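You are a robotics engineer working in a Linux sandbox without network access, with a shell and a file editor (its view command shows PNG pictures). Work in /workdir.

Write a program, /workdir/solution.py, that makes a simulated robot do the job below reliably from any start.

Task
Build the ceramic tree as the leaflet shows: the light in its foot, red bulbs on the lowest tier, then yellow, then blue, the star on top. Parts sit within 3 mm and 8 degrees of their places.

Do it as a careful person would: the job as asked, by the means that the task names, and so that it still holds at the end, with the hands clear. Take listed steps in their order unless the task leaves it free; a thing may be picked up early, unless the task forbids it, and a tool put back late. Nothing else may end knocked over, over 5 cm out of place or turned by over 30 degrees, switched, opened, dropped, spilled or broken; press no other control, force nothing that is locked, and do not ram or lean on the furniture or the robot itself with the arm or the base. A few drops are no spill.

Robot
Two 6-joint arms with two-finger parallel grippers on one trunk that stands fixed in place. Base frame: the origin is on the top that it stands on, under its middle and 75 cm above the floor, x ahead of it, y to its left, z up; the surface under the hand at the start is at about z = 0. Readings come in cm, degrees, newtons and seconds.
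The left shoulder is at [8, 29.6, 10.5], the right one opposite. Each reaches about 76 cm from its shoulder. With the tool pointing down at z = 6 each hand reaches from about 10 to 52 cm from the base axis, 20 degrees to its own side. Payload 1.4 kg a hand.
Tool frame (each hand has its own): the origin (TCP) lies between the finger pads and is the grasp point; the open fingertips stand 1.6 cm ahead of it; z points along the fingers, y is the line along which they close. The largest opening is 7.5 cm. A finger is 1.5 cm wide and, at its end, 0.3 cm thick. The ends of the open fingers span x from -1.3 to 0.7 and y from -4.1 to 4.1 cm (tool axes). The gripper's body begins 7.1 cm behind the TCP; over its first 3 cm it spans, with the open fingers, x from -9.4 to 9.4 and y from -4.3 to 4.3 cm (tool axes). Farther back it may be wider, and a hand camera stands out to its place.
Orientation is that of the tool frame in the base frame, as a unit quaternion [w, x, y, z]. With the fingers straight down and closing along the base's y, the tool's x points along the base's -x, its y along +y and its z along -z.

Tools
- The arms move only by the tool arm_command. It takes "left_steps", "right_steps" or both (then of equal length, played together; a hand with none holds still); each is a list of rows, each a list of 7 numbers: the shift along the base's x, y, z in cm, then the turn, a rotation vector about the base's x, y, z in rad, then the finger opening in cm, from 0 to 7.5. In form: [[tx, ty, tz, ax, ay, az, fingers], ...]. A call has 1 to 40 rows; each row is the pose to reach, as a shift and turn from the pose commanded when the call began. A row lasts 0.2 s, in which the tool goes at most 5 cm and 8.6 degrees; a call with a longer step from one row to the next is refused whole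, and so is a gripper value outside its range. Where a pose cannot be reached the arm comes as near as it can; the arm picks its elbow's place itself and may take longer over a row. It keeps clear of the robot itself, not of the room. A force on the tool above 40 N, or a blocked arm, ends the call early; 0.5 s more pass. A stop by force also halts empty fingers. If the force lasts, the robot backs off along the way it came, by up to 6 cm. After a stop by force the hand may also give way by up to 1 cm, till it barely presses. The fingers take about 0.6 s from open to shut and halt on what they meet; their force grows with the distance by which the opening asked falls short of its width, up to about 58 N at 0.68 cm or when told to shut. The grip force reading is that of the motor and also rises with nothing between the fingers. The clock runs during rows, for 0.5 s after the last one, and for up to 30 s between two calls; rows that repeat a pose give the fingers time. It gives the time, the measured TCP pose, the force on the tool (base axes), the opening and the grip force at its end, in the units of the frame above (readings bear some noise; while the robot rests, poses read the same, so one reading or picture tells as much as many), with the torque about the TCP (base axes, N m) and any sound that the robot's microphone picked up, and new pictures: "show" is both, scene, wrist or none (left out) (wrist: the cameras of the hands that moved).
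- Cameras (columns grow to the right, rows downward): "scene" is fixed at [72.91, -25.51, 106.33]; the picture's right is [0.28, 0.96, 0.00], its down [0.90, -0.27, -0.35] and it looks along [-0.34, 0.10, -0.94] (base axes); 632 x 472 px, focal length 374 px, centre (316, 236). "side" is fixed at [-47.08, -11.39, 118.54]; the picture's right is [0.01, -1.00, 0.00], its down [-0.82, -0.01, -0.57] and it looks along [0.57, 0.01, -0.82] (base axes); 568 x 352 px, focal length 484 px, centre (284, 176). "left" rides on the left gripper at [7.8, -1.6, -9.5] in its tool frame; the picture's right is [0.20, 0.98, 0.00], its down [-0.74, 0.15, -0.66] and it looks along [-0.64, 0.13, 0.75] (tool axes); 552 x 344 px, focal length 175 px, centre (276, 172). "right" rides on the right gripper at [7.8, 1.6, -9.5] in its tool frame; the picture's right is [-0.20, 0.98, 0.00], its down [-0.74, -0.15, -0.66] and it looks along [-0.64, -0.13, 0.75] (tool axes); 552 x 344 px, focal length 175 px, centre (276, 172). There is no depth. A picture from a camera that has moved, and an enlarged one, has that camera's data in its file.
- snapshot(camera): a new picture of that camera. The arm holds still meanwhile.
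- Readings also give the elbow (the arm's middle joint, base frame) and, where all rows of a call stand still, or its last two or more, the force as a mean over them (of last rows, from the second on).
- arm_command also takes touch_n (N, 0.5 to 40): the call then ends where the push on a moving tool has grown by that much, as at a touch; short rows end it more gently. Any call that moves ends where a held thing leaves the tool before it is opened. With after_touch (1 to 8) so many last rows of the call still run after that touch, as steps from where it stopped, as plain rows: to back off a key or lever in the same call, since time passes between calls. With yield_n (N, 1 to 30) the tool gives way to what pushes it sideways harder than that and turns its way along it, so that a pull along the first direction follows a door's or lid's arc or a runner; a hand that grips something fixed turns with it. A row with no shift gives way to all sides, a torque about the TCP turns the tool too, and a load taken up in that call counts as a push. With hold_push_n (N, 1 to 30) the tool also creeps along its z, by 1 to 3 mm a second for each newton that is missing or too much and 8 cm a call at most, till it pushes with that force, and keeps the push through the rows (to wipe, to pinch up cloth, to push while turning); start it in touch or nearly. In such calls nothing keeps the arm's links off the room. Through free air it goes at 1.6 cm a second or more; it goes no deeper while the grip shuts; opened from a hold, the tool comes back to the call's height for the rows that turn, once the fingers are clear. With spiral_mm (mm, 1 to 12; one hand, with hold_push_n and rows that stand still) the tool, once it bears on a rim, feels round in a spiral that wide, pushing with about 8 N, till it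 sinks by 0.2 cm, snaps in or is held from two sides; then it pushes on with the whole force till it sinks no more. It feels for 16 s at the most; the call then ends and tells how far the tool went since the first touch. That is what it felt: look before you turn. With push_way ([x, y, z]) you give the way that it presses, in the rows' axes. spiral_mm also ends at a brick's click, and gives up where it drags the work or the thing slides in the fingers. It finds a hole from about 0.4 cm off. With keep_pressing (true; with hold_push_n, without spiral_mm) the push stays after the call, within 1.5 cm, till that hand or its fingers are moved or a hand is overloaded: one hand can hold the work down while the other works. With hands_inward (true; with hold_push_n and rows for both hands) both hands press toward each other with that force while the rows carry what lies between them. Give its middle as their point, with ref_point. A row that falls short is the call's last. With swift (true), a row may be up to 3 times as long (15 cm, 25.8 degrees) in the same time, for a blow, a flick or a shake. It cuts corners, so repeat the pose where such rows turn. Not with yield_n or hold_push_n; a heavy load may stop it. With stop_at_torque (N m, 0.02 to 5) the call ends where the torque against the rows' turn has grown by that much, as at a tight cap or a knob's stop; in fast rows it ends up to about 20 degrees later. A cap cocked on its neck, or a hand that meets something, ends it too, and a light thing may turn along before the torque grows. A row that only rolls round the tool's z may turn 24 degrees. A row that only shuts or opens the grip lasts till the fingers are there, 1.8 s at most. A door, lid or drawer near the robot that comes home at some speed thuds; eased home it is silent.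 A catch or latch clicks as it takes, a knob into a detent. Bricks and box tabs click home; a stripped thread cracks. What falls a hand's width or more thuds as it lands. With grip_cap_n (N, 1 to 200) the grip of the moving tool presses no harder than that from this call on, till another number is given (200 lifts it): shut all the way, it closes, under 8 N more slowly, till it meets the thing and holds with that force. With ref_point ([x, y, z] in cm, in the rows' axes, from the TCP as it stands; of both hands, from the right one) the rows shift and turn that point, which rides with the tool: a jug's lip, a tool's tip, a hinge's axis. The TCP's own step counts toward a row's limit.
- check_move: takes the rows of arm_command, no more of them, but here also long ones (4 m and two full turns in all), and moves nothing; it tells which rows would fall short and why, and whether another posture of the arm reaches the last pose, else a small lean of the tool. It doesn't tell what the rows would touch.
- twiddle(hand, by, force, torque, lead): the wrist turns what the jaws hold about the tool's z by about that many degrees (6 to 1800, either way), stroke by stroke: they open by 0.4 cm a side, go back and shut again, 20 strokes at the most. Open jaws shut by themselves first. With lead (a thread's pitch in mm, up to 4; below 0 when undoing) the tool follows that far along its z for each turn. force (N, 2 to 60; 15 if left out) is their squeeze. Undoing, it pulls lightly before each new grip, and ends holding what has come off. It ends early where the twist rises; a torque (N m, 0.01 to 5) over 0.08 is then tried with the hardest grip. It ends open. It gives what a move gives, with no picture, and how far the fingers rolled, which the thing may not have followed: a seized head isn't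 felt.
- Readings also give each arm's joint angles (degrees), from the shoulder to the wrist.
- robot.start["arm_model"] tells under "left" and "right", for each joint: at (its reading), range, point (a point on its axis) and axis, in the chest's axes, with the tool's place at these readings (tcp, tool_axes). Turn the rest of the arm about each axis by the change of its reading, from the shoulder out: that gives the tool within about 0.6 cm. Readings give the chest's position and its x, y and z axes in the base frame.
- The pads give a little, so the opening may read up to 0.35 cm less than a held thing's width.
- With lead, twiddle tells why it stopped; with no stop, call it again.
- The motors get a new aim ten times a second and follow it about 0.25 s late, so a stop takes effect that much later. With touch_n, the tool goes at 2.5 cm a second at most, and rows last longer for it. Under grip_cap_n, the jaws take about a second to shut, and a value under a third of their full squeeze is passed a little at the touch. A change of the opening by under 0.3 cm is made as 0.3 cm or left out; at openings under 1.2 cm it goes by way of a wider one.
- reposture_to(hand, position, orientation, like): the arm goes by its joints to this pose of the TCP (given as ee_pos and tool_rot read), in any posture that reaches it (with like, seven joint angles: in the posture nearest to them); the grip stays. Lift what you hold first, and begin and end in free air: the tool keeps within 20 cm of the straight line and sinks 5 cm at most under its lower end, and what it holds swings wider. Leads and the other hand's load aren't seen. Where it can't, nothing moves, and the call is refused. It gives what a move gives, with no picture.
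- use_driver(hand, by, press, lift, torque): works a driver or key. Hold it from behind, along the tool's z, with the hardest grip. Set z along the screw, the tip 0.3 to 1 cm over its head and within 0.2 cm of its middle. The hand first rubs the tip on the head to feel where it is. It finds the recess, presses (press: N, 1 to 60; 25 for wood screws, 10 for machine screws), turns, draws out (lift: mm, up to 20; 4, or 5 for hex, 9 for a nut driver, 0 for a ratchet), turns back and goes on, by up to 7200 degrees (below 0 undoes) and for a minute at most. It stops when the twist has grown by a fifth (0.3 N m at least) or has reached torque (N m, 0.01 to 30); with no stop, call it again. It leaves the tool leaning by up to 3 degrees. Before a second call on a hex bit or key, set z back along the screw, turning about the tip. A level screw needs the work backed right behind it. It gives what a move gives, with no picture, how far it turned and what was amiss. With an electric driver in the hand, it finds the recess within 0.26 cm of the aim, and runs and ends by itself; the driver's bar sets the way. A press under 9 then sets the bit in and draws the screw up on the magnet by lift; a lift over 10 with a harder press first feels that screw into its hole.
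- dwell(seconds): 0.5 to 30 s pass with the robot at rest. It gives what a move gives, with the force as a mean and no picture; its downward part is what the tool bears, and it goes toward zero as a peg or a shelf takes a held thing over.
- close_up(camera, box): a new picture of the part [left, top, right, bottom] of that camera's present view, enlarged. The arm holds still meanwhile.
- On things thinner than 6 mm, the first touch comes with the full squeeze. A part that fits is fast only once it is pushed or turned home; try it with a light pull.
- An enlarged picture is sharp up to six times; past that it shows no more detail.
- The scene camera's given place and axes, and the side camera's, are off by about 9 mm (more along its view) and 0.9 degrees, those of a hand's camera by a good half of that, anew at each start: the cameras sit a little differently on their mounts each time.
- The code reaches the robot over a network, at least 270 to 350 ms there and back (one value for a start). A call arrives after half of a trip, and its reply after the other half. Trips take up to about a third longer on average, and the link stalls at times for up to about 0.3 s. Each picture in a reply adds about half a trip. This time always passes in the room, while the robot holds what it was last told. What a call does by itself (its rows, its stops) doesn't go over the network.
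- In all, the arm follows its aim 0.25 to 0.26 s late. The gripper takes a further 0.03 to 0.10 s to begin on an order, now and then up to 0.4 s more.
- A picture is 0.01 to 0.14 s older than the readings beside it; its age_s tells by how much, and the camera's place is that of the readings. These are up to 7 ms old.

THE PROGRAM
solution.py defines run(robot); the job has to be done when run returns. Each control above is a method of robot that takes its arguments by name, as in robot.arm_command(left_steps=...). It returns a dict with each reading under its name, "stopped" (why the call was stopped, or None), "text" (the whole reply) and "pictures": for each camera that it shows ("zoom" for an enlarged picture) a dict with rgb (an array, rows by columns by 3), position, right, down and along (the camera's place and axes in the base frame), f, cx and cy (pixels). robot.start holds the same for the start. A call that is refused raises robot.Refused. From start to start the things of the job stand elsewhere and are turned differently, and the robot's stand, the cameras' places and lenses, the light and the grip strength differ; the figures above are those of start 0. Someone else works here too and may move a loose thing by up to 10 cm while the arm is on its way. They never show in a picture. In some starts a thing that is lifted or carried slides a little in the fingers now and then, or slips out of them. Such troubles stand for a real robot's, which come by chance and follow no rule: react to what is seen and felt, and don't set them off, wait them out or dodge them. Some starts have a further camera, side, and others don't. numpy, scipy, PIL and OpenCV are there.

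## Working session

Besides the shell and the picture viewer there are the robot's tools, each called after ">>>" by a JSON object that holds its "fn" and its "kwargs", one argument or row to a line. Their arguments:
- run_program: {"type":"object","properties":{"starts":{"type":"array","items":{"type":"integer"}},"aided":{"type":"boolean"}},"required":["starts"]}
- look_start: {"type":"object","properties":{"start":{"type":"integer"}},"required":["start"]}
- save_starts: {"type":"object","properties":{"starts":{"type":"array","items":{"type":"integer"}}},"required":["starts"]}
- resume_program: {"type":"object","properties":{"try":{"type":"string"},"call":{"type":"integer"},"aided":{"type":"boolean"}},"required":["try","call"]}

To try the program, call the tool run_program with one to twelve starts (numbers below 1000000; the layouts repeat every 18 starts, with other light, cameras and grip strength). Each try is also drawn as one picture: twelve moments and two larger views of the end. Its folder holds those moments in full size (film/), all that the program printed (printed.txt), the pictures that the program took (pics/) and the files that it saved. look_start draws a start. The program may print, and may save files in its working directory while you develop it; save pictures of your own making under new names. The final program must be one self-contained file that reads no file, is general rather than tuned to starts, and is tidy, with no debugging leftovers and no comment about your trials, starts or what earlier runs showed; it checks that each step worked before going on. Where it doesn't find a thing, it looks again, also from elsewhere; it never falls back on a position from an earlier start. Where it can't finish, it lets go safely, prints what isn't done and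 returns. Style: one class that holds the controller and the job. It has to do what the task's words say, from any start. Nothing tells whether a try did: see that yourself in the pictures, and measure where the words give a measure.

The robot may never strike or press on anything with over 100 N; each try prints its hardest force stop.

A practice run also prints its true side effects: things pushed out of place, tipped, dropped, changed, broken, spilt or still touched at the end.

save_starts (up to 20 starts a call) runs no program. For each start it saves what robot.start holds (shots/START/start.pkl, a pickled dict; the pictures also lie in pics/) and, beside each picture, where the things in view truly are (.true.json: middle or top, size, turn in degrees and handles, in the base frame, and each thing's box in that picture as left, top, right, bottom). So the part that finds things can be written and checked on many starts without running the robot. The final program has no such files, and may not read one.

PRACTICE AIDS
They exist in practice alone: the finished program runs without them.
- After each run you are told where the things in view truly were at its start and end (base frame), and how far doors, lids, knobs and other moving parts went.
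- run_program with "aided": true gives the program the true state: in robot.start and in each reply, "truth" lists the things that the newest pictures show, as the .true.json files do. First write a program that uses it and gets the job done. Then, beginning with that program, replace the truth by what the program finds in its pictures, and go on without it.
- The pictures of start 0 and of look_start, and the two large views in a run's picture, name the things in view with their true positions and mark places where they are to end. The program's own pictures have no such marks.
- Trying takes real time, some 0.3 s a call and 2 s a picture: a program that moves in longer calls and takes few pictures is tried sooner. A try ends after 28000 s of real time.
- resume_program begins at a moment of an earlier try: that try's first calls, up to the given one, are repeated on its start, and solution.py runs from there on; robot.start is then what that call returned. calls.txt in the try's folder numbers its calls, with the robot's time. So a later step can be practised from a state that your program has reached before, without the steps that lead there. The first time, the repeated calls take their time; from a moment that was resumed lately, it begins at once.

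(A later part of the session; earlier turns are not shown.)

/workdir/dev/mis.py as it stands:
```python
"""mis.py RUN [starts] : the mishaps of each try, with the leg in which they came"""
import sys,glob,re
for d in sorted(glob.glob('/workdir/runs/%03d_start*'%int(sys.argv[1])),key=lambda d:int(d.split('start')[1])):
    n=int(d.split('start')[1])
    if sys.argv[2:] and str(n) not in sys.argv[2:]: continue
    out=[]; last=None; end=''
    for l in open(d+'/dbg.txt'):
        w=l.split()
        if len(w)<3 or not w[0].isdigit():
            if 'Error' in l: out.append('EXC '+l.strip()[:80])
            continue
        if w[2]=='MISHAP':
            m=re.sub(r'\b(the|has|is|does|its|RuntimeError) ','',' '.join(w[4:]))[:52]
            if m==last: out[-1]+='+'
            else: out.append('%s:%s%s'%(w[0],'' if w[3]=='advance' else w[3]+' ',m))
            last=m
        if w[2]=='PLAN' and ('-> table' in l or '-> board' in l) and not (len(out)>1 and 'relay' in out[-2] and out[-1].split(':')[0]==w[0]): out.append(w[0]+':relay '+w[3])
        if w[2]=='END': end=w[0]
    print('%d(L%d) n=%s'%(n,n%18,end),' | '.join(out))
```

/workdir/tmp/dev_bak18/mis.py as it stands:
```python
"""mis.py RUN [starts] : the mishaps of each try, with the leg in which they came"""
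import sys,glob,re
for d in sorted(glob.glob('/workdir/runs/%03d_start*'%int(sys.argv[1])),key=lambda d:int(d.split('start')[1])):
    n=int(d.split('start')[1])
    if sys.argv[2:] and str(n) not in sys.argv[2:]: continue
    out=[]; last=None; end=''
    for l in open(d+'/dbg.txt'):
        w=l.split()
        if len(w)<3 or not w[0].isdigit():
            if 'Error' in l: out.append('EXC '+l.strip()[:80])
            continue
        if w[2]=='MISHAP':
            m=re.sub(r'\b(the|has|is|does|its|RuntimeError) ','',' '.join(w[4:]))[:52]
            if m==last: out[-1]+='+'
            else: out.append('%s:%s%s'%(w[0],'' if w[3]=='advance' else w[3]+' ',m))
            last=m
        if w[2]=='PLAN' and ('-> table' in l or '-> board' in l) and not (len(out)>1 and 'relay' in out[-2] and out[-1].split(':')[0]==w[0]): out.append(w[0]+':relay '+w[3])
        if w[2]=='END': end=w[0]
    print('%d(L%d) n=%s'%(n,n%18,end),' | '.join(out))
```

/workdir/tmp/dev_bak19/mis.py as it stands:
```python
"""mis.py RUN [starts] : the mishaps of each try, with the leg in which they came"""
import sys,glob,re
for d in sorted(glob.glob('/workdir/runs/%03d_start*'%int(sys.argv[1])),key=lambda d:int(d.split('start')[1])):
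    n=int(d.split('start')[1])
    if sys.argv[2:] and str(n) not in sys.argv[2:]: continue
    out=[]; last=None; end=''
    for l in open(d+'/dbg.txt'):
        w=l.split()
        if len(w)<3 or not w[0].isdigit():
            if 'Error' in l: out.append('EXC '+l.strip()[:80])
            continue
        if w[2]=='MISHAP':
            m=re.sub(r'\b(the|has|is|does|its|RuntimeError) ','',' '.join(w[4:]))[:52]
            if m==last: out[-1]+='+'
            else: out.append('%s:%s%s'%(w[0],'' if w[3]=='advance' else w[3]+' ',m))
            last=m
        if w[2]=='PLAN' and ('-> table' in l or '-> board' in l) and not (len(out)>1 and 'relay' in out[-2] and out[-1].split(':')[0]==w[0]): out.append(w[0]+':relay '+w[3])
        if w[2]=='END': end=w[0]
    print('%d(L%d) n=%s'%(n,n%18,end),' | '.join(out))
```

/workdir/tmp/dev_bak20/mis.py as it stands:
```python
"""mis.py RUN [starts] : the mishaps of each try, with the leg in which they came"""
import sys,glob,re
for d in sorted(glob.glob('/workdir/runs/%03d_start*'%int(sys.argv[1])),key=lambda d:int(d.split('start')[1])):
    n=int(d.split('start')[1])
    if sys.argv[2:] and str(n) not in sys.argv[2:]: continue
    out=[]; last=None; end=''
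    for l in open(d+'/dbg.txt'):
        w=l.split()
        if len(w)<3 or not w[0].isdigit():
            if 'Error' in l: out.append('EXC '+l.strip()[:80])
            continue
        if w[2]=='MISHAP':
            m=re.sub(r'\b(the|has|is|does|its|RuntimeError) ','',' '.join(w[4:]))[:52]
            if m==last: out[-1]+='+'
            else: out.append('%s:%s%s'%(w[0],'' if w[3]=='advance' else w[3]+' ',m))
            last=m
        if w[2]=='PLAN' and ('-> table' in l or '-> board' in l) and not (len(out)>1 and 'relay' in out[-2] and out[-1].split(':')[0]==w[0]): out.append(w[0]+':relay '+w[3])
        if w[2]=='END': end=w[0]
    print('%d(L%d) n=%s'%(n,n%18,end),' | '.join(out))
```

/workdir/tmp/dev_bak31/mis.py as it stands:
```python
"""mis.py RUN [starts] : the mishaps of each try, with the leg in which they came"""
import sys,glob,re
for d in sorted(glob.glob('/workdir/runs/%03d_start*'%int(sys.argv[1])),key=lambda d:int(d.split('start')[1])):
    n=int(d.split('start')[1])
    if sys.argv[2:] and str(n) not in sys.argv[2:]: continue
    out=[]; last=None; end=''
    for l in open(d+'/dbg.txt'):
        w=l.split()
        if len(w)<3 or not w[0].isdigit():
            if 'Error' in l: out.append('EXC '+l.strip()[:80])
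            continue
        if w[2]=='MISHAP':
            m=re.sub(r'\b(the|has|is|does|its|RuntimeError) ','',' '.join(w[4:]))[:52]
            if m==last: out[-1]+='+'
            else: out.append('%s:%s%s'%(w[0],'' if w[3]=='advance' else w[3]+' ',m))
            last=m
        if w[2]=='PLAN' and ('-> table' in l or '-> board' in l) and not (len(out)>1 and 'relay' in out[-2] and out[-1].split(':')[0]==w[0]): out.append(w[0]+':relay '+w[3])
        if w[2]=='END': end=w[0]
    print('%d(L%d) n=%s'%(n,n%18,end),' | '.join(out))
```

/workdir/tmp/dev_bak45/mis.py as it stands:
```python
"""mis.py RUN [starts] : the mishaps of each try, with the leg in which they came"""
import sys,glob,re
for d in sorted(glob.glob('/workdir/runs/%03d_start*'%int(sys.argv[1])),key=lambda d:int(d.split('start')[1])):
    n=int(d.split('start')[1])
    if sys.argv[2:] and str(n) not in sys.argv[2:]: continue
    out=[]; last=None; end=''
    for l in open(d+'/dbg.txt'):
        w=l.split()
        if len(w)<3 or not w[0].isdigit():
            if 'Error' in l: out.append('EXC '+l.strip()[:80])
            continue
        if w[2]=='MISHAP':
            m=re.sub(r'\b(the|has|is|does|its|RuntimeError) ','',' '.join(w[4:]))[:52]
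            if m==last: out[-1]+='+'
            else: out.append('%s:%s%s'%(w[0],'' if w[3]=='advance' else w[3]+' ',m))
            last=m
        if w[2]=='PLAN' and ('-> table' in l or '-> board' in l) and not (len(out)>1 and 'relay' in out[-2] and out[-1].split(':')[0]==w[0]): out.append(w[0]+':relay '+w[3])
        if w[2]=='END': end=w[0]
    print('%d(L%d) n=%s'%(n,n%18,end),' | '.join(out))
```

>>> {"fn": "run_program", "kwargs": {
  "starts": [109,110,111,112,113,114,117,127,128,129,131,132]
}}

```text
start 109: the program ran to its end; ended at 756 s after 442 calls; force stops 0; side effects: none; picture: runs/046_start109/film.png
truly, at the start (base frame, cm): tree foot middle [28.4, -29.5, 2.8], turned 132.0 degrees; battery light middle [45.4, -35.7, 1.3], turned 43.0 degrees; large tree tier middle [51.4, -51.1, 3.0], turned 2.0 degrees; red peg bulb middle [24.7, 8.3, 1.9], turned 66.0 degrees; red peg bulb middle [43.2, -24.8, 1.9], turned -149.0 degrees; red peg bulb middle [8.4, 14.5, 1.9], turned -133.0 degrees; red peg bulb middle [39.3, -37.5, 1.9], turned 141.0 degrees; medium tree tier middle [58.5, -26.2, 2.8], turned -38.0 degrees; yellow peg bulb middle [51.4, -15.9, 1.9], turned 48.0 degrees; yellow peg bulb middle [33.2, 14.8, 1.9], turned 170.0 degrees; yellow peg bulb middle [9.7, -3.8, 1.9], turned -39.0 degrees; yellow peg bulb middle [30.7, 4.8, 1.9], turned 46.0 degrees; small tree tier middle [17.7, -22.2, 2.6], turned -46.0 degrees; blue peg bulb middle [38.3, -8.8, 1.9], turned 144.0 degrees; blue peg bulb middle [49.2, -9.1, 1.9], turned 18.0 degrees; blue peg bulb middle [42.6, -5.6, 1.9], turned 80.0 degrees
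truly, at the end (base frame, cm): tree foot middle [28.9, -43.4, 2.8], turned 62.0 degrees; large tree tier middle [28.9, -43.4, 7.0], turned -29.0 degrees; red peg bulb middle [26.9, -36.5, 6.6], turned -10.0 degrees; red peg bulb middle [35.8, -41.4, 6.6], turned -103.0 degrees; red peg bulb middle [22.1, -45.4, 6.6], turned 108.0 degrees; red peg bulb middle [30.9, -50.3, 6.6], turned 52.0 degrees; medium tree tier middle [28.9, -43.5, 11.2], turned -28.0 degrees; yellow peg bulb middle [34.0, -46.2, 11.0], turned 36.0 degrees; yellow peg bulb middle [31.7, -38.4, 11.0], turned 158.0 degrees; yellow peg bulb middle [26.2, -48.6, 11.0], turned 172.0 degrees; yellow peg bulb middle [23.8, -40.8, 11.0], turned 17.0 degrees; small tree tier middle [29.0, -43.5, 15.0], turned -28.0 degrees; blue peg bulb middle [33.2, -42.3, 15.0], turned 175.0 degrees; blue peg bulb middle [24.7, -44.8, 15.0], turned -13.0 degrees; blue peg bulb middle [27.7, -39.2, 15.0], turned 22.0 degrees; blue peg bulb middle [30.3, -47.8, 15.0], turned -164.0 degrees
The tree is built.

start 110: the program ran to its end; ended at 808 s after 498 calls; force stops 0; side effects: none; picture: runs/046_start110/film.png
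truly, at the start (base frame, cm): tree foot middle [22.8, -31.1, 2.8], turned -127.0 degrees; battery light middle [51.7, -44.7, 1.3], turned -108.0 degrees; large tree tier middle [59.9, -53.8, 3.0], turned -54.0 degrees; red peg bulb middle [16.3, 6.4, 1.9], turned -1.0 degrees; red peg bulb middle [27.6, 7.6, 1.9], turned -168.0 degrees; red peg bulb middle [38.5, -4.2, 1.9], turned 136.0 degrees; red peg bulb middle [21.5, -17.2, 1.9], turned 178.0 degrees; medium tree tier middle [55.8, -28.8, 2.8], turned -16.0 degrees; yellow peg bulb middle [43.0, -19.6, 1.9], turned -111.0 degrees; yellow peg bulb middle [15.5, 12.5, 1.9], turned 64.0 degrees; yellow peg bulb middle [39.8, -22.3, 1.9], turned 45.0 degrees; yellow peg bulb middle [33.0, -21.9, 1.9], turned -1.0 degrees; small tree tier middle [5.8, 9.4, 2.6], turned 57.0 degrees; blue peg bulb middle [32.7, -27.5, 1.9], turned -135.0 degrees; blue peg bulb middle [13.5, -23.8, 1.9], turned -104.0 degrees; blue peg bulb middle [30.0, -20.0, 1.9], turned 164.0 degrees
truly, at the end (base frame, cm): tree foot middle [35.5, -43.7, 2.8], turned 150.0 degrees; battery light middle [35.4, -43.7, 5.7], turned -108.0 degrees; large tree tier middle [35.5, -43.7, 7.0], turned -30.0 degrees; red peg bulb middle [33.7, -36.8, 6.6], turned -75.0 degrees; red peg bulb middle [28.6, -45.5, 6.6], turned 175.0 degrees; red peg bulb middle [42.4, -41.9, 6.6], turned 135.0 degrees; red peg bulb middle [37.3, -50.7, 6.6], turned 147.0 degrees; medium tree tier middle [35.5, -43.7, 11.2], turned -31.0 degrees; yellow peg bulb middle [30.6, -40.7, 11.0], turned -140.0 degrees; yellow peg bulb middle [38.5, -38.8, 11.0], turned 78.0 degrees; yellow peg bulb middle [40.5, -46.7, 11.0], turned 29.0 degrees; yellow peg bulb middle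 [32.6, -48.7, 11.0], turned -108.0 degrees; small tree tier middle [35.6, -43.8, 15.0], turned -122.0 degrees; blue peg bulb middle [31.2, -44.8, 15.0], turned -104.0 degrees; blue peg bulb middle [39.9, -42.7, 15.0], turned 1.0 degrees; blue peg bulb middle [34.5, -39.4, 15.0], turned 116.0 degrees
The tree is built.

start 111: the program ran to its end; ended at 1244 s after 702 calls; force stops 0; side effects: none; picture: runs/046_start111/film.png
truly, at the start (base frame, cm): tree foot middle [37.0, -24.8, 2.8], turned -131.0 degrees; battery light middle [33.6, -43.1, 1.3], turned -7.0 degrees; large tree tier middle [51.3, -45.7, 3.0], turned -157.0 degrees; red peg bulb middle [41.9, -11.5, 1.9], turned -163.0 degrees; red peg bulb middle [11.9, -0.2, 1.9], turned 138.0 degrees; red peg bulb middle [27.1, 9.6, 1.9], turned 48.0 degrees; red peg bulb middle [28.4, 2.9, 1.9], turned -96.0 degrees; medium tree tier middle [58.9, -28.6, 2.8], turned -49.0 degrees; yellow peg bulb middle [50.1, -21.6, 1.9], turned -51.0 degrees; yellow peg bulb middle [47.2, -7.5, 1.9], turned -109.0 degrees; yellow peg bulb middle [20.3, -18.8, 1.9], turned 44.0 degrees; yellow peg bulb middle [14.8, 0.1, 0.6], turned 43.0 degrees; small tree tier middle [12.1, 10.0, 2.6], turned -46.0 degrees; blue peg bulb middle [31.4, 16.4, 1.9], turned -127.0 degrees; blue peg bulb middle [24.9, 20.6, 1.9], turned 152.0 degrees; blue peg bulb middle [44.7, -13.6, 1.9], turned -56.0 degrees
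truly, at the end (base frame, cm): tree foot middle [37.1, -24.8, 2.8], turned -131.0 degrees; battery light middle [37.1, -24.9, 5.7], turned 28.0 degrees; large tree tier middle [37.1, -24.8, 7.0], turned -131.0 degrees; red peg bulb middle [36.6, -17.6, 6.6], turned -68.0 degrees; red peg bulb middle [37.6, -31.9, 6.6], turned 23.0 degrees; red peg bulb middle [30.0, -25.2, 6.6], turned 38.0 degrees; red peg bulb middle [44.2, -24.3, 6.6], turned -152.0 degrees; medium tree tier middle [37.1, -24.8, 11.2], turned 49.0 degrees; yellow peg bulb middle [32.8, -21.0, 11.0], turned -151.0 degrees; yellow peg bulb middle [33.4, -29.1, 11.0], turned -105.0 degrees; yellow peg bulb middle [41.5, -28.5, 11.0], turned 18.0 degrees; yellow peg bulb middle [40.9, -20.5, 11.0], turned -100.0 degrees; small tree tier middle [37.1, -24.7, 15.0], turned -131.0 degrees; blue peg bulb middle [37.4, -29.2, 15.0], turned -120.0 degrees; blue peg bulb middle [36.8, -20.3, 15.0], turned 82.0 degrees; blue peg bulb middle [32.7, -25.0, 15.0], turned -67.0 degrees
The tree is built.

start 112: the program ran to its end; ended at 771 s after 488 calls; force stops 0; side effects: none; picture: runs/046_start112/film.png
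truly, at the start (base frame, cm): tree foot middle [37.7, -22.8, 2.8], turned -41.0 degrees; battery light middle [53.1, -13.4, 1.3], turned -25.0 degrees; large tree tier middle [51.3, -45.7, 3.0], turned -54.0 degrees; red peg bulb middle [33.4, -33.0, 1.9], turned -18.0 degrees; red peg bulb middle [44.2, -12.3, 1.9], turned -77.0 degrees; red peg bulb middle [48.0, -11.7, 1.9], turned 152.0 degrees; red peg bulb middle [46.7, -7.8, 1.9], turned 41.0 degrees; medium tree tier middle [59.6, -29.5, 2.8], turned -147.0 degrees; yellow peg bulb middle [39.8, -37.3, 1.9], turned -75.0 degrees; yellow peg bulb middle [29.4, -33.4, 1.9], turned 47.0 degrees; yellow peg bulb middle [40.1, -7.6, 1.9], turned 81.0 degrees; yellow peg bulb middle [19.4, -26.9, 1.9], turned 156.0 degrees; small tree tier middle [25.2, 16.8, 2.6], turned 35.0 degrees; blue peg bulb middle [27.8, 7.7, 1.9], turned -48.0 degrees; blue peg bulb middle [48.0, -34.4, 1.9], turned -78.0 degrees; blue peg bulb middle [23.0, 3.9, 2.5], turned 123.0 degrees
truly, at the end (base frame, cm): tree foot middle [37.7, -22.8, 2.8], turned -41.0 degrees; battery light middle [37.7, -22.7, 5.7], turned -20.0 degrees; large tree tier middle [37.7, -22.9, 7.0], turned 49.0 degrees; red peg bulb middle [38.1, -30.0, 6.6], turned -74.0 degrees; red peg bulb middle [30.5, -23.3, 6.6], turned -103.0 degrees; red peg bulb middle [37.3, -15.7, 6.6], turned -145.0 degrees; red peg bulb middle [44.8, -22.4, 6.6], turned -15.0 degrees; medium tree tier middle [37.7, -22.8, 11.2], turned -131.0 degrees; yellow peg bulb middle [33.4, -19.1, 11.0], turned -131.0 degrees; yellow peg bulb middle [41.5, -18.5, 11.0], turned 95.0 degrees; yellow peg bulb middle [34.0, -27.2, 11.0], turned 71.0 degrees; yellow peg bulb middle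 [42.1, -26.6, 11.0], turned -169.0 degrees; small tree tier middle [37.8, -22.8, 15.0], turned 49.0 degrees; blue peg bulb middle [42.3, -22.5, 15.0], turned -91.0 degrees; blue peg bulb middle [33.4, -23.2, 15.0], turned -103.0 degrees; blue peg bulb middle [38.2, -27.3, 15.0], turned 122.0 degrees
The tree is built.

start 113: the program ran to its end; ended at 949 s after 527 calls; force stops 1, the hardest at 40 N; side effects: none; picture: runs/046_start113/film.png
truly, at the start (base frame, cm): tree foot middle [58.1, 7.3, 2.8], turned 82.0 degrees; battery light middle [42.7, -18.7, 1.3], turned 138.0 degrees; large tree tier middle [79.3, -15.6, 3.0], turned 14.0 degrees; red peg bulb middle [32.8, -13.8, 1.9], turned -128.0 degrees; red peg bulb middle [21.4, -7.9, 1.9], turned -111.0 degrees; red peg bulb middle [30.2, -9.0, 1.9], turned 7.0 degrees; red peg bulb middle [42.6, 9.6, 1.9], turned 137.0 degrees; medium tree tier middle [80.2, 11.1, 2.8], turned 131.0 degrees; yellow peg bulb middle [32.6, 11.5, 1.9], turned -29.0 degrees; yellow peg bulb middle [49.5, -14.4, 1.9], turned 44.0 degrees; yellow peg bulb middle [53.0, -3.2, 1.9], turned 25.0 degrees; yellow peg bulb middle [47.0, -3.3, 1.9], turned -171.0 degrees; small tree tier middle [24.9, 22.0, 2.6], turned -92.0 degrees; blue peg bulb middle [56.7, 17.7, 1.9], turned -151.0 degrees; blue peg bulb middle [58.1, -15.0, 1.9], turned -67.0 degrees; blue peg bulb middle [14.1, 4.4, 1.9], turned -134.0 degrees
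truly, at the end (base frame, cm): tree foot middle [32.3, -23.9, 2.8], turned 1.0 degrees; battery light middle [32.4, -23.8, 5.7], turned 139.0 degrees; large tree tier middle [32.3, -23.9, 7.0], turned 2.0 degrees; red peg bulb middle [27.5, -29.1, 6.6], turned -172.0 degrees; red peg bulb middle [37.6, -28.8, 6.6], turned 160.0 degrees; red peg bulb middle [37.2, -18.7, 6.6], turned 35.0 degrees; red peg bulb middle [27.1, -19.0, 6.6], turned 49.0 degrees; medium tree tier middle [83.4, 6.9, 2.8], turned 163.0 degrees; yellow peg bulb middle [32.6, 11.5, 1.9], turned -29.0 degrees; yellow peg bulb middle [48.5, -15.1, 0.6], turned 107.0 degrees; yellow peg bulb middle [53.0, -3.2, 1.9], turned 25.0 degrees; yellow peg bulb middle [47.0, -3.3, 1.9], turned -171.0 degrees; small tree tier middle [24.9, 22.0, 2.6], turned -92.0 degrees; blue peg bulb middle [56.7, 17.7, 1.9], turned -151.0 degrees; blue peg bulb middle [58.0, -17.4, 0.6], turned -5.0 degrees; blue peg bulb middle [14.1, 4.4, 1.9], turned -134.0 degrees
Not done: 1 x medium tier on the large tier.
Not done: 4 x yellow bulb on the medium tier.
Not done: 1 x small tier on the medium tier.
Not done: 4 x blue bulb on the small tier.
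Not done: 1 x tip on the small tier.
Not done: 1 x star on the tip.

start 114: the program ran to its end; ended at 1262 s after 745 calls; force stops 0; side effects: none; picture: runs/046_start114/film.png
truly, at the start (base frame, cm): tree foot middle [53.1, -1.0, 2.8], turned -3.0 degrees; battery light middle [59.9, -12.9, 1.3], turned 119.0 degrees; large tree tier middle [80.0, -9.6, 3.0], turned 14.0 degrees; red peg bulb middle [9.3, -7.4, 1.9], turned 73.0 degrees; red peg bulb middle [31.3, 12.0, 1.9], turned -124.0 degrees; red peg bulb middle [9.8, 15.5, 1.9], turned 26.0 degrees; red peg bulb middle [25.8, 24.5, 1.9], turned -60.0 degrees; medium tree tier middle [69.1, 13.0, 2.8], turned -8.0 degrees; yellow peg bulb middle [31.9, 18.4, 1.9], turned -119.0 degrees; yellow peg bulb middle [65.6, -0.6, 1.9], turned -155.0 degrees; yellow peg bulb middle [29.1, -5.8, 1.9], turned 104.0 degrees; yellow peg bulb middle [16.1, 13.2, 1.9], turned -24.0 degrees; small tree tier middle [28.8, -12.8, 2.6], turned 92.0 degrees; blue peg bulb middle [49.6, -15.5, 1.9], turned -127.0 degrees; blue peg bulb middle [58.2, 8.9, 1.9], turned 84.0 degrees; blue peg bulb middle [26.3, 16.9, 1.9], turned -166.0 degrees
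truly, at the end (base frame, cm): tree foot middle [41.4, -20.0, 2.8], turned 91.0 degrees; battery light middle [41.5, -20.0, 5.7], turned 104.0 degrees; large tree tier middle [41.5, -20.0, 7.0], turned 1.0 degrees; red peg bulb middle [36.4, -15.1, 6.6], turned 178.0 degrees; red peg bulb middle [36.5, -25.2, 6.6], turned -139.0 degrees; red peg bulb middle [46.5, -14.9, 6.6], turned -93.0 degrees; red peg bulb middle [46.6, -25.0, 6.6], turned -75.0 degrees; medium tree tier middle [41.5, -20.1, 11.2], turned -89.0 degrees; yellow peg bulb middle [41.5, -14.4, 11.0], turned -133.0 degrees; yellow peg bulb middle [47.3, -20.0, 11.0], turned -110.0 degrees; yellow peg bulb middle [35.8, -20.2, 11.0], turned 105.0 degrees; yellow peg bulb middle [41.6, -25.8, 11.0], turned 19.0 degrees; small tree tier middle [41.6, -20.1, 15.0], turned 1.0 degrees; blue peg bulb middle [38.4, -17.1, 15.0], turned -167.0 degrees; blue peg bulb middle [44.8, -23.3, 15.0], turned 85.0 degrees; blue peg bulb middle [38.5, -23.3, 15.0], turned -165.0 degrees
The tree is built.

start 117: the program ran to its end; ended at 815 s after 468 calls; force stops 0; side effects: none; picture: runs/046_start117/film.png
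truly, at the start (base frame, cm): tree foot middle [36.8, -26.3, 2.8], turned -46.0 degrees; battery light middle [49.5, -36.5, 1.3], turned 110.0 degrees; large tree tier middle [56.4, -45.0, 3.0], turned -41.0 degrees; red peg bulb middle [19.8, -22.8, 1.9], turned -140.0 degrees; red peg bulb middle [20.8, 7.6, 1.9], turned -28.0 degrees; red peg bulb middle [30.4, 6.7, 1.9], turned -86.0 degrees; red peg bulb middle [24.6, -30.1, 1.9], turned -38.0 degrees; medium tree tier middle [58.0, -24.0, 2.8], turned -45.0 degrees; yellow peg bulb middle [30.3, -20.3, 1.9], turned -45.0 degrees; yellow peg bulb middle [50.9, -17.5, 1.9], turned -55.0 degrees; yellow peg bulb middle [9.5, -3.8, 1.9], turned -153.0 degrees; yellow peg bulb middle [23.5, -26.9, 1.9], turned 127.0 degrees; small tree tier middle [17.1, 19.1, 2.6], turned 177.0 degrees; blue peg bulb middle [30.4, -37.5, 1.9], turned -131.0 degrees; blue peg bulb middle [13.1, -1.9, 0.6], turned -139.0 degrees; blue peg bulb middle [45.5, -11.7, 1.9], turned 132.0 degrees
truly, at the end (base frame, cm): tree foot middle [36.8, -26.3, 2.8], turned -46.0 degrees; large tree tier middle [36.8, -26.3, 7.0], turned 44.0 degrees; red peg bulb middle [37.0, -19.1, 6.6], turned -52.0 degrees; red peg bulb middle [29.6, -26.1, 6.6], turned -104.0 degrees; red peg bulb middle [36.6, -33.4, 6.6], turned -56.0 degrees; medium tree tier middle [36.8, -26.3, 11.2], turned 44.0 degrees; yellow peg bulb middle [32.7, -30.2, 11.0], turned -25.0 degrees; yellow peg bulb middle [32.8, -22.1, 11.0], turned 86.0 degrees; yellow peg bulb middle [40.9, -22.3, 11.0], turned 173.0 degrees; small tree tier middle [36.8, -26.3, 15.0], turned 135.0 degrees; blue peg bulb middle [36.8, -21.8, 15.0], turned -44.0 degrees; blue peg bulb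 middle [36.8, -30.7, 15.0], turned 74.0 degrees; blue peg bulb middle [32.3, -26.3, 15.0], turned 102.0 degrees; blue peg bulb middle [41.3, -26.3, 15.0], turned 60.0 degrees; tree tip middle [36.8, -26.3, 18.6], turned 45.0 degrees; gold star middle [36.8, -26.4, 22.6], turned 47.0 degrees
The tree is built.

start 127: the program ran to its end; ended at 797 s after 507 calls; force stops 0; side effects: none; picture: runs/046_start127/film.png
truly, at the start (base frame, cm): tree foot middle [28.4, -29.5, 2.8], turned 132.0 degrees; battery light middle [45.4, -35.7, 1.3], turned 43.0 degrees; large tree tier middle [51.4, -51.1, 3.0], turned 2.0 degrees; red peg bulb middle [24.7, 8.3, 1.9], turned 66.0 degrees; red peg bulb middle [43.2, -24.8, 1.9], turned -149.0 degrees; red peg bulb middle [8.4, 14.5, 1.9], turned -133.0 degrees; red peg bulb middle [39.3, -37.5, 1.9], turned 141.0 degrees; medium tree tier middle [58.5, -26.2, 2.8], turned -38.0 degrees; yellow peg bulb middle [51.4, -15.9, 1.9], turned 48.0 degrees; yellow peg bulb middle [33.2, 14.8, 1.9], turned 170.0 degrees; yellow peg bulb middle [9.7, -3.8, 1.9], turned -39.0 degrees; yellow peg bulb middle [30.7, 4.8, 1.9], turned 46.0 degrees; small tree tier middle [17.7, -22.2, 2.6], turned -46.0 degrees; blue peg bulb middle [38.3, -8.8, 1.9], turned 144.0 degrees; blue peg bulb middle [49.2, -9.1, 1.9], turned 18.0 degrees; blue peg bulb middle [42.6, -5.6, 1.9], turned 80.0 degrees
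truly, at the end (base frame, cm): tree foot middle [32.7, -27.5, 2.8], turned 121.0 degrees; large tree tier middle [32.6, -27.6, 7.0], turned 31.0 degrees; red peg bulb middle [25.7, -25.8, 6.6], turned -7.0 degrees; red peg bulb middle [34.4, -20.6, 6.6], turned -105.0 degrees; red peg bulb middle [30.9, -34.5, 6.6], turned 166.0 degrees; red peg bulb middle [39.5, -29.3, 6.6], turned 118.0 degrees; medium tree tier middle [32.6, -27.5, 11.2], turned 31.0 degrees; yellow peg bulb middle [27.6, -30.4, 11.0], turned 49.0 degrees; yellow peg bulb middle [29.6, -22.6, 11.0], turned 109.0 degrees; yellow peg bulb middle [37.5, -24.6, 11.0], turned 31.0 degrees; small tree tier middle [32.6, -27.5, 15.0], turned 31.0 degrees; blue peg bulb middle [36.9, -28.6, 15.0], turned 114.0 degrees; blue peg bulb middle [33.7, -23.2, 15.0], turned 78.0 degrees; blue peg bulb middle [28.3, -26.4, 15.0], turned 36.0 degrees; blue peg bulb middle [31.5, -31.8, 15.0], turned -59.0 degrees; tree tip middle [32.7, -27.5, 18.6], turned -59.0 degrees
The tree is built.

start 128: the program ran to its end; ended at 1477 s after 735 calls; force stops 0; side effects: none; picture: runs/046_start128/film.png
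truly, at the start (base frame, cm): tree foot middle [22.8, -31.1, 2.8], turned -127.0 degrees; battery light middle [51.7, -44.7, 1.3], turned -108.0 degrees; large tree tier middle [59.9, -53.8, 3.0], turned -54.0 degrees; red peg bulb middle [16.3, 6.4, 1.9], turned -1.0 degrees; red peg bulb middle [27.6, 7.6, 1.9], turned -168.0 degrees; red peg bulb middle [38.5, -4.2, 1.9], turned 136.0 degrees; red peg bulb middle [21.5, -17.2, 1.9], turned 178.0 degrees; medium tree tier middle [55.8, -28.8, 2.8], turned -16.0 degrees; yellow peg bulb middle [43.0, -19.6, 1.9], turned -111.0 degrees; yellow peg bulb middle [15.5, 12.5, 1.9], turned 64.0 degrees; yellow peg bulb middle [39.8, -22.3, 1.9], turned 45.0 degrees; yellow peg bulb middle [33.0, -21.9, 1.9], turned -1.0 degrees; small tree tier middle [5.8, 9.4, 2.6], turned 57.0 degrees; blue peg bulb middle [32.7, -27.5, 1.9], turned -135.0 degrees; blue peg bulb middle [13.5, -23.8, 1.9], turned -104.0 degrees; blue peg bulb middle [30.0, -20.0, 1.9], turned 164.0 degrees
truly, at the end (base frame, cm): tree foot middle [39.4, -39.6, 2.8], turned -89.0 degrees; large tree tier middle [39.3, -39.7, 7.0], turned 1.0 degrees; red peg bulb middle [34.4, -44.8, 6.6], turned 0.0 degrees; red peg bulb middle [44.3, -34.5, 6.6], turned -168.0 degrees; red peg bulb middle [34.2, -34.7, 6.6], turned 92.0 degrees; medium tree tier middle [39.3, -39.6, 11.2], turned 2.0 degrees; yellow peg bulb middle [33.6, -39.8, 11.0], turned -124.0 degrees; yellow peg bulb middle [39.2, -33.9, 11.0], turned -10.0 degrees; yellow peg bulb middle [45.1, -39.4, 11.0], turned 32.0 degrees; small tree tier middle [39.3, -39.6, 15.0], turned -88.0 degrees; blue peg bulb middle [36.1, -36.6, 15.0], turned -177.0 degrees; blue peg bulb middle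 [42.6, -42.6, 15.0], turned 125.0 degrees; blue peg bulb middle [36.3, -42.9, 15.0], turned -147.0 degrees; blue peg bulb middle [42.3, -36.3, 15.0], turned -52.0 degrees; tree tip middle [44.2, -21.4, 1.8], turned -21.0 degrees; gold star middle [18.1, -2.0, 3.3], turned 47.0 degrees
Not done: 1 x tip on the small tier.
Not done: 1 x star on the tip.

start 129: the program ran to its end; ended at 884 s after 550 calls; force stops 0; side effects: none; picture: runs/046_start129/film.png
truly, at the start (base frame, cm): tree foot middle [37.0, -24.8, 2.8], turned -131.0 degrees; battery light middle [33.6, -43.1, 1.3], turned -7.0 degrees; large tree tier middle [51.3, -45.7, 3.0], turned -157.0 degrees; red peg bulb middle [41.9, -11.5, 1.9], turned -163.0 degrees; red peg bulb middle [11.9, -0.2, 1.9], turned 138.0 degrees; red peg bulb middle [27.1, 9.6, 1.9], turned 48.0 degrees; red peg bulb middle [28.4, 2.9, 1.9], turned -96.0 degrees; medium tree tier middle [58.9, -28.6, 2.8], turned -49.0 degrees; yellow peg bulb middle [50.1, -21.6, 1.9], turned -51.0 degrees; yellow peg bulb middle [47.2, -7.5, 1.9], turned -109.0 degrees; yellow peg bulb middle [20.3, -18.8, 1.9], turned 44.0 degrees; yellow peg bulb middle [14.8, 0.1, 0.6], turned 43.0 degrees; small tree tier middle [12.1, 10.0, 2.6], turned -46.0 degrees; blue peg bulb middle [31.4, 16.4, 1.9], turned -127.0 degrees; blue peg bulb middle [27.0, -35.5, 1.9], turned -70.0 degrees; blue peg bulb middle [24.9, 20.6, 1.9], turned 152.0 degrees
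truly, at the end (base frame, cm): tree foot middle [37.1, -24.8, 2.8], turned -131.0 degrees; battery light middle [37.1, -24.7, 5.7], turned -16.0 degrees; large tree tier middle [37.0, -24.8, 7.0], turned -131.0 degrees; red peg bulb middle [36.5, -17.7, 6.6], turned -67.0 degrees; red peg bulb middle [29.9, -25.3, 6.6], turned 40.0 degrees; red peg bulb middle [44.2, -24.2, 6.6], turned -146.0 degrees; medium tree tier middle [37.0, -24.7, 11.2], turned 49.0 degrees; yellow peg bulb middle [32.7, -20.9, 11.0], turned -62.0 degrees; yellow peg bulb middle [33.3, -29.1, 11.0], turned -104.0 degrees; yellow peg bulb middle [41.4, -28.5, 11.0], turned 17.0 degrees; yellow peg bulb middle [40.8, -20.4, 11.0], turned -72.0 degrees; small tree tier middle [37.0, -24.7, 15.0], turned -130.0 degrees; blue peg bulb middle [37.4, -29.1, 15.0], turned -121.0 degrees; blue peg bulb middle [41.5, -24.3, 15.0], turned -33.0 degrees; blue peg bulb middle [36.7, -20.3, 15.0], turned 156.0 degrees; blue peg bulb middle [32.6, -25.1, 15.0], turned -64.0 degrees
The tree is built.

start 131: the program ran to its end; ended at 403 s after 274 calls; force stops 0; side effects: none; picture: runs/046_start131/film.png
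truly, at the start (base frame, cm): tree foot middle [58.1, 7.3, 2.8], turned 82.0 degrees; battery light middle [42.7, -18.7, 1.3], turned 138.0 degrees; large tree tier middle [79.3, -15.6, 3.0], turned 14.0 degrees; red peg bulb middle [32.8, -13.8, 1.9], turned -128.0 degrees; red peg bulb middle [21.4, -7.9, 1.9], turned -111.0 degrees; red peg bulb middle [30.2, -9.0, 1.9], turned 7.0 degrees; red peg bulb middle [42.6, 9.6, 1.9], turned 137.0 degrees; medium tree tier middle [80.2, 11.1, 2.8], turned 131.0 degrees; yellow peg bulb middle [32.6, 11.5, 1.9], turned -29.0 degrees; yellow peg bulb middle [49.5, -14.4, 1.9], turned 44.0 degrees; yellow peg bulb middle [53.0, -3.2, 1.9], turned 25.0 degrees; yellow peg bulb middle [47.0, -3.3, 1.9], turned -171.0 degrees; small tree tier middle [24.9, 22.0, 2.6], turned -92.0 degrees; blue peg bulb middle [56.7, 17.7, 1.9], turned -151.0 degrees; blue peg bulb middle [58.1, -15.0, 1.9], turned -67.0 degrees; blue peg bulb middle [14.1, 4.4, 1.9], turned -134.0 degrees
truly, at the end (base frame, cm): tree foot middle [32.2, -24.2, 2.8], turned 1.0 degrees; battery light middle [32.2, -24.2, 5.7], turned 140.0 degrees; large tree tier middle [79.3, -15.6, 3.0], turned 14.0 degrees; red peg bulb middle [32.8, -13.8, 1.9], turned -128.0 degrees; red peg bulb middle [21.4, -7.9, 1.9], turned -111.0 degrees; red peg bulb middle [30.2, -9.0, 1.9], turned 7.0 degrees; red peg bulb middle [42.6, 9.6, 1.9], turned 137.0 degrees; medium tree tier middle [80.2, 11.1, 2.8], turned 131.0 degrees; yellow peg bulb middle [32.6, 11.5, 1.9], turned -29.0 degrees; yellow peg bulb middle [49.5, -14.4, 1.9], turned 44.0 degrees; yellow peg bulb middle [53.0, -3.2, 1.9], turned 25.0 degrees; yellow peg bulb middle [47.0, -3.3, 1.9], turned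 -171.0 degrees; small tree tier middle [24.9, 22.0, 2.6], turned -92.0 degrees; blue peg bulb middle [56.7, 17.7, 1.9], turned -151.0 degrees; blue peg bulb middle [58.1, -15.0, 1.9], turned -67.0 degrees; blue peg bulb middle [14.1, 4.4, 1.9], turned -134.0 degrees
Not done: 1 x large tier on the foot.
Not done: 4 x red bulb on the large tier.
Not done: 1 x medium tier on the large tier.
Not done: 4 x yellow bulb on the medium tier.
Not done: 1 x small tier on the medium tier.
Not done: 4 x blue bulb on the small tier.
Not done: 1 x tip on the small tier.
Not done: 1 x star on the tip.

start 132: the program ran to its end; ended at 1213 s after 683 calls; force stops 0; side effects: none; picture: runs/046_start132/film.png
truly, at the start (base frame, cm): tree foot middle [53.1, -1.0, 2.8], turned -3.0 degrees; battery light middle [59.9, -12.9, 1.3], turned 119.0 degrees; large tree tier middle [80.0, -9.6, 3.0], turned 14.0 degrees; red peg bulb middle [9.3, -7.4, 1.9], turned 73.0 degrees; red peg bulb middle [31.3, 12.0, 1.9], turned -124.0 degrees; red peg bulb middle [9.8, 15.5, 1.9], turned 26.0 degrees; red peg bulb middle [25.8, 24.5, 1.9], turned -60.0 degrees; medium tree tier middle [69.1, 13.0, 2.8], turned -8.0 degrees; yellow peg bulb middle [31.9, 18.4, 1.9], turned -119.0 degrees; yellow peg bulb middle [65.6, -0.6, 1.9], turned -155.0 degrees; yellow peg bulb middle [29.1, -5.8, 1.9], turned 104.0 degrees; yellow peg bulb middle [16.1, 13.2, 1.9], turned -24.0 degrees; small tree tier middle [28.8, -12.8, 2.6], turned 92.0 degrees; blue peg bulb middle [49.6, -15.5, 1.9], turned -127.0 degrees; blue peg bulb middle [58.2, 8.9, 1.9], turned 84.0 degrees; blue peg bulb middle [26.3, 16.9, 1.9], turned -166.0 degrees
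truly, at the end (base frame, cm): tree foot middle [40.7, -20.0, 2.8], turned 91.0 degrees; battery light middle [40.7, -20.0, 5.7], turned 105.0 degrees; large tree tier middle [40.7, -20.1, 7.0], turned 0.0 degrees; red peg bulb middle [35.6, -15.1, 6.6], turned 179.0 degrees; red peg bulb middle [35.7, -25.1, 6.6], turned -153.0 degrees; red peg bulb middle [45.8, -15.0, 6.6], turned -93.0 degrees; red peg bulb middle [45.8, -25.1, 6.6], turned -120.0 degrees; medium tree tier middle [40.8, -20.1, 11.2], turned -89.0 degrees; yellow peg bulb middle [40.7, -14.4, 11.0], turned -132.0 degrees; yellow peg bulb middle [46.5, -20.0, 11.0], turned -109.0 degrees; yellow peg bulb middle [35.1, -20.2, 11.0], turned 61.0 degrees; yellow peg bulb middle [40.9, -25.9, 11.0], turned 20.0 degrees; small tree tier middle [40.8, -20.1, 15.0], turned 1.0 degrees; blue peg bulb middle [37.6, -17.0, 15.0], turned -169.0 degrees; blue peg bulb middle [44.0, -23.2, 15.0], turned 85.0 degrees; blue peg bulb middle [37.7, -23.3, 15.0], turned -164.0 degrees
The tree is built.
```

```bash
cd /workdir; python3 dev/mis.py 46; wc -l dev/p*.py
```

```text
109(L1) n=442 38:relay foot
110(L2) n=498 44:relay foot | 48:right hand lost sight of work | 49:relay foot | 53:foot not where it was | 56:relay foot
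111(L3) n=702 292:relay yellow | 336:left hand lost sight of work | 494:blue bulb not go into place | 590:tip not go into place | 612:right hand not see work | 612:relay tip
112(L4) n=488 
113(L5) n=527 38:relay foot | 66:relay foot | 134:right hand lost sight of work++ | 195:relay large | 224:left hand lost sight of work | 225:relay large+ | 261:relay large+ | 484:left arm was stopped: stopped in row 5 (left hand):  | 523:LookupError no medium tier can be brought to place++
114(L6) n=745 40:relay foot | 145:grip right arm was stopped: stopped in row 1 (right hand) | 197:right hand not see work | 689:tip not go into place
117(L9) n=468 357:relay blue
127(L1) n=507 41:relay foot
128(L2) n=735 52:relay foot | 432:right arm was stopped: stopped in row 12 (right hand | 492:LookupError no tip to be seen++++
129(L3) n=550 285:relay yellow | 336:left arm falls short
131(L5) n=274 38:relay foot | 56:relay foot | 103:right hand lost sight of work+++++++++++++++++
132(L6) n=683 41:relay foot | 142:slide right arm was stopped: stopped in row 14 (right hand | 344:medium tier not go into place+ | 389:relay medium | 510:right arm was stopped: stopped in row 7 (right hand)
   381 dev/p1_geom.py
   266 dev/p2_things.py
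   223 dev/p3_filter.py
   319 dev/p4_vision.py
   191 dev/p5_motion.py
   114 dev/p6_job.py
   133 dev/p7_plan.py
   193 dev/p8_hands.py
   200 dev/p9_job.py
  2020 total
```

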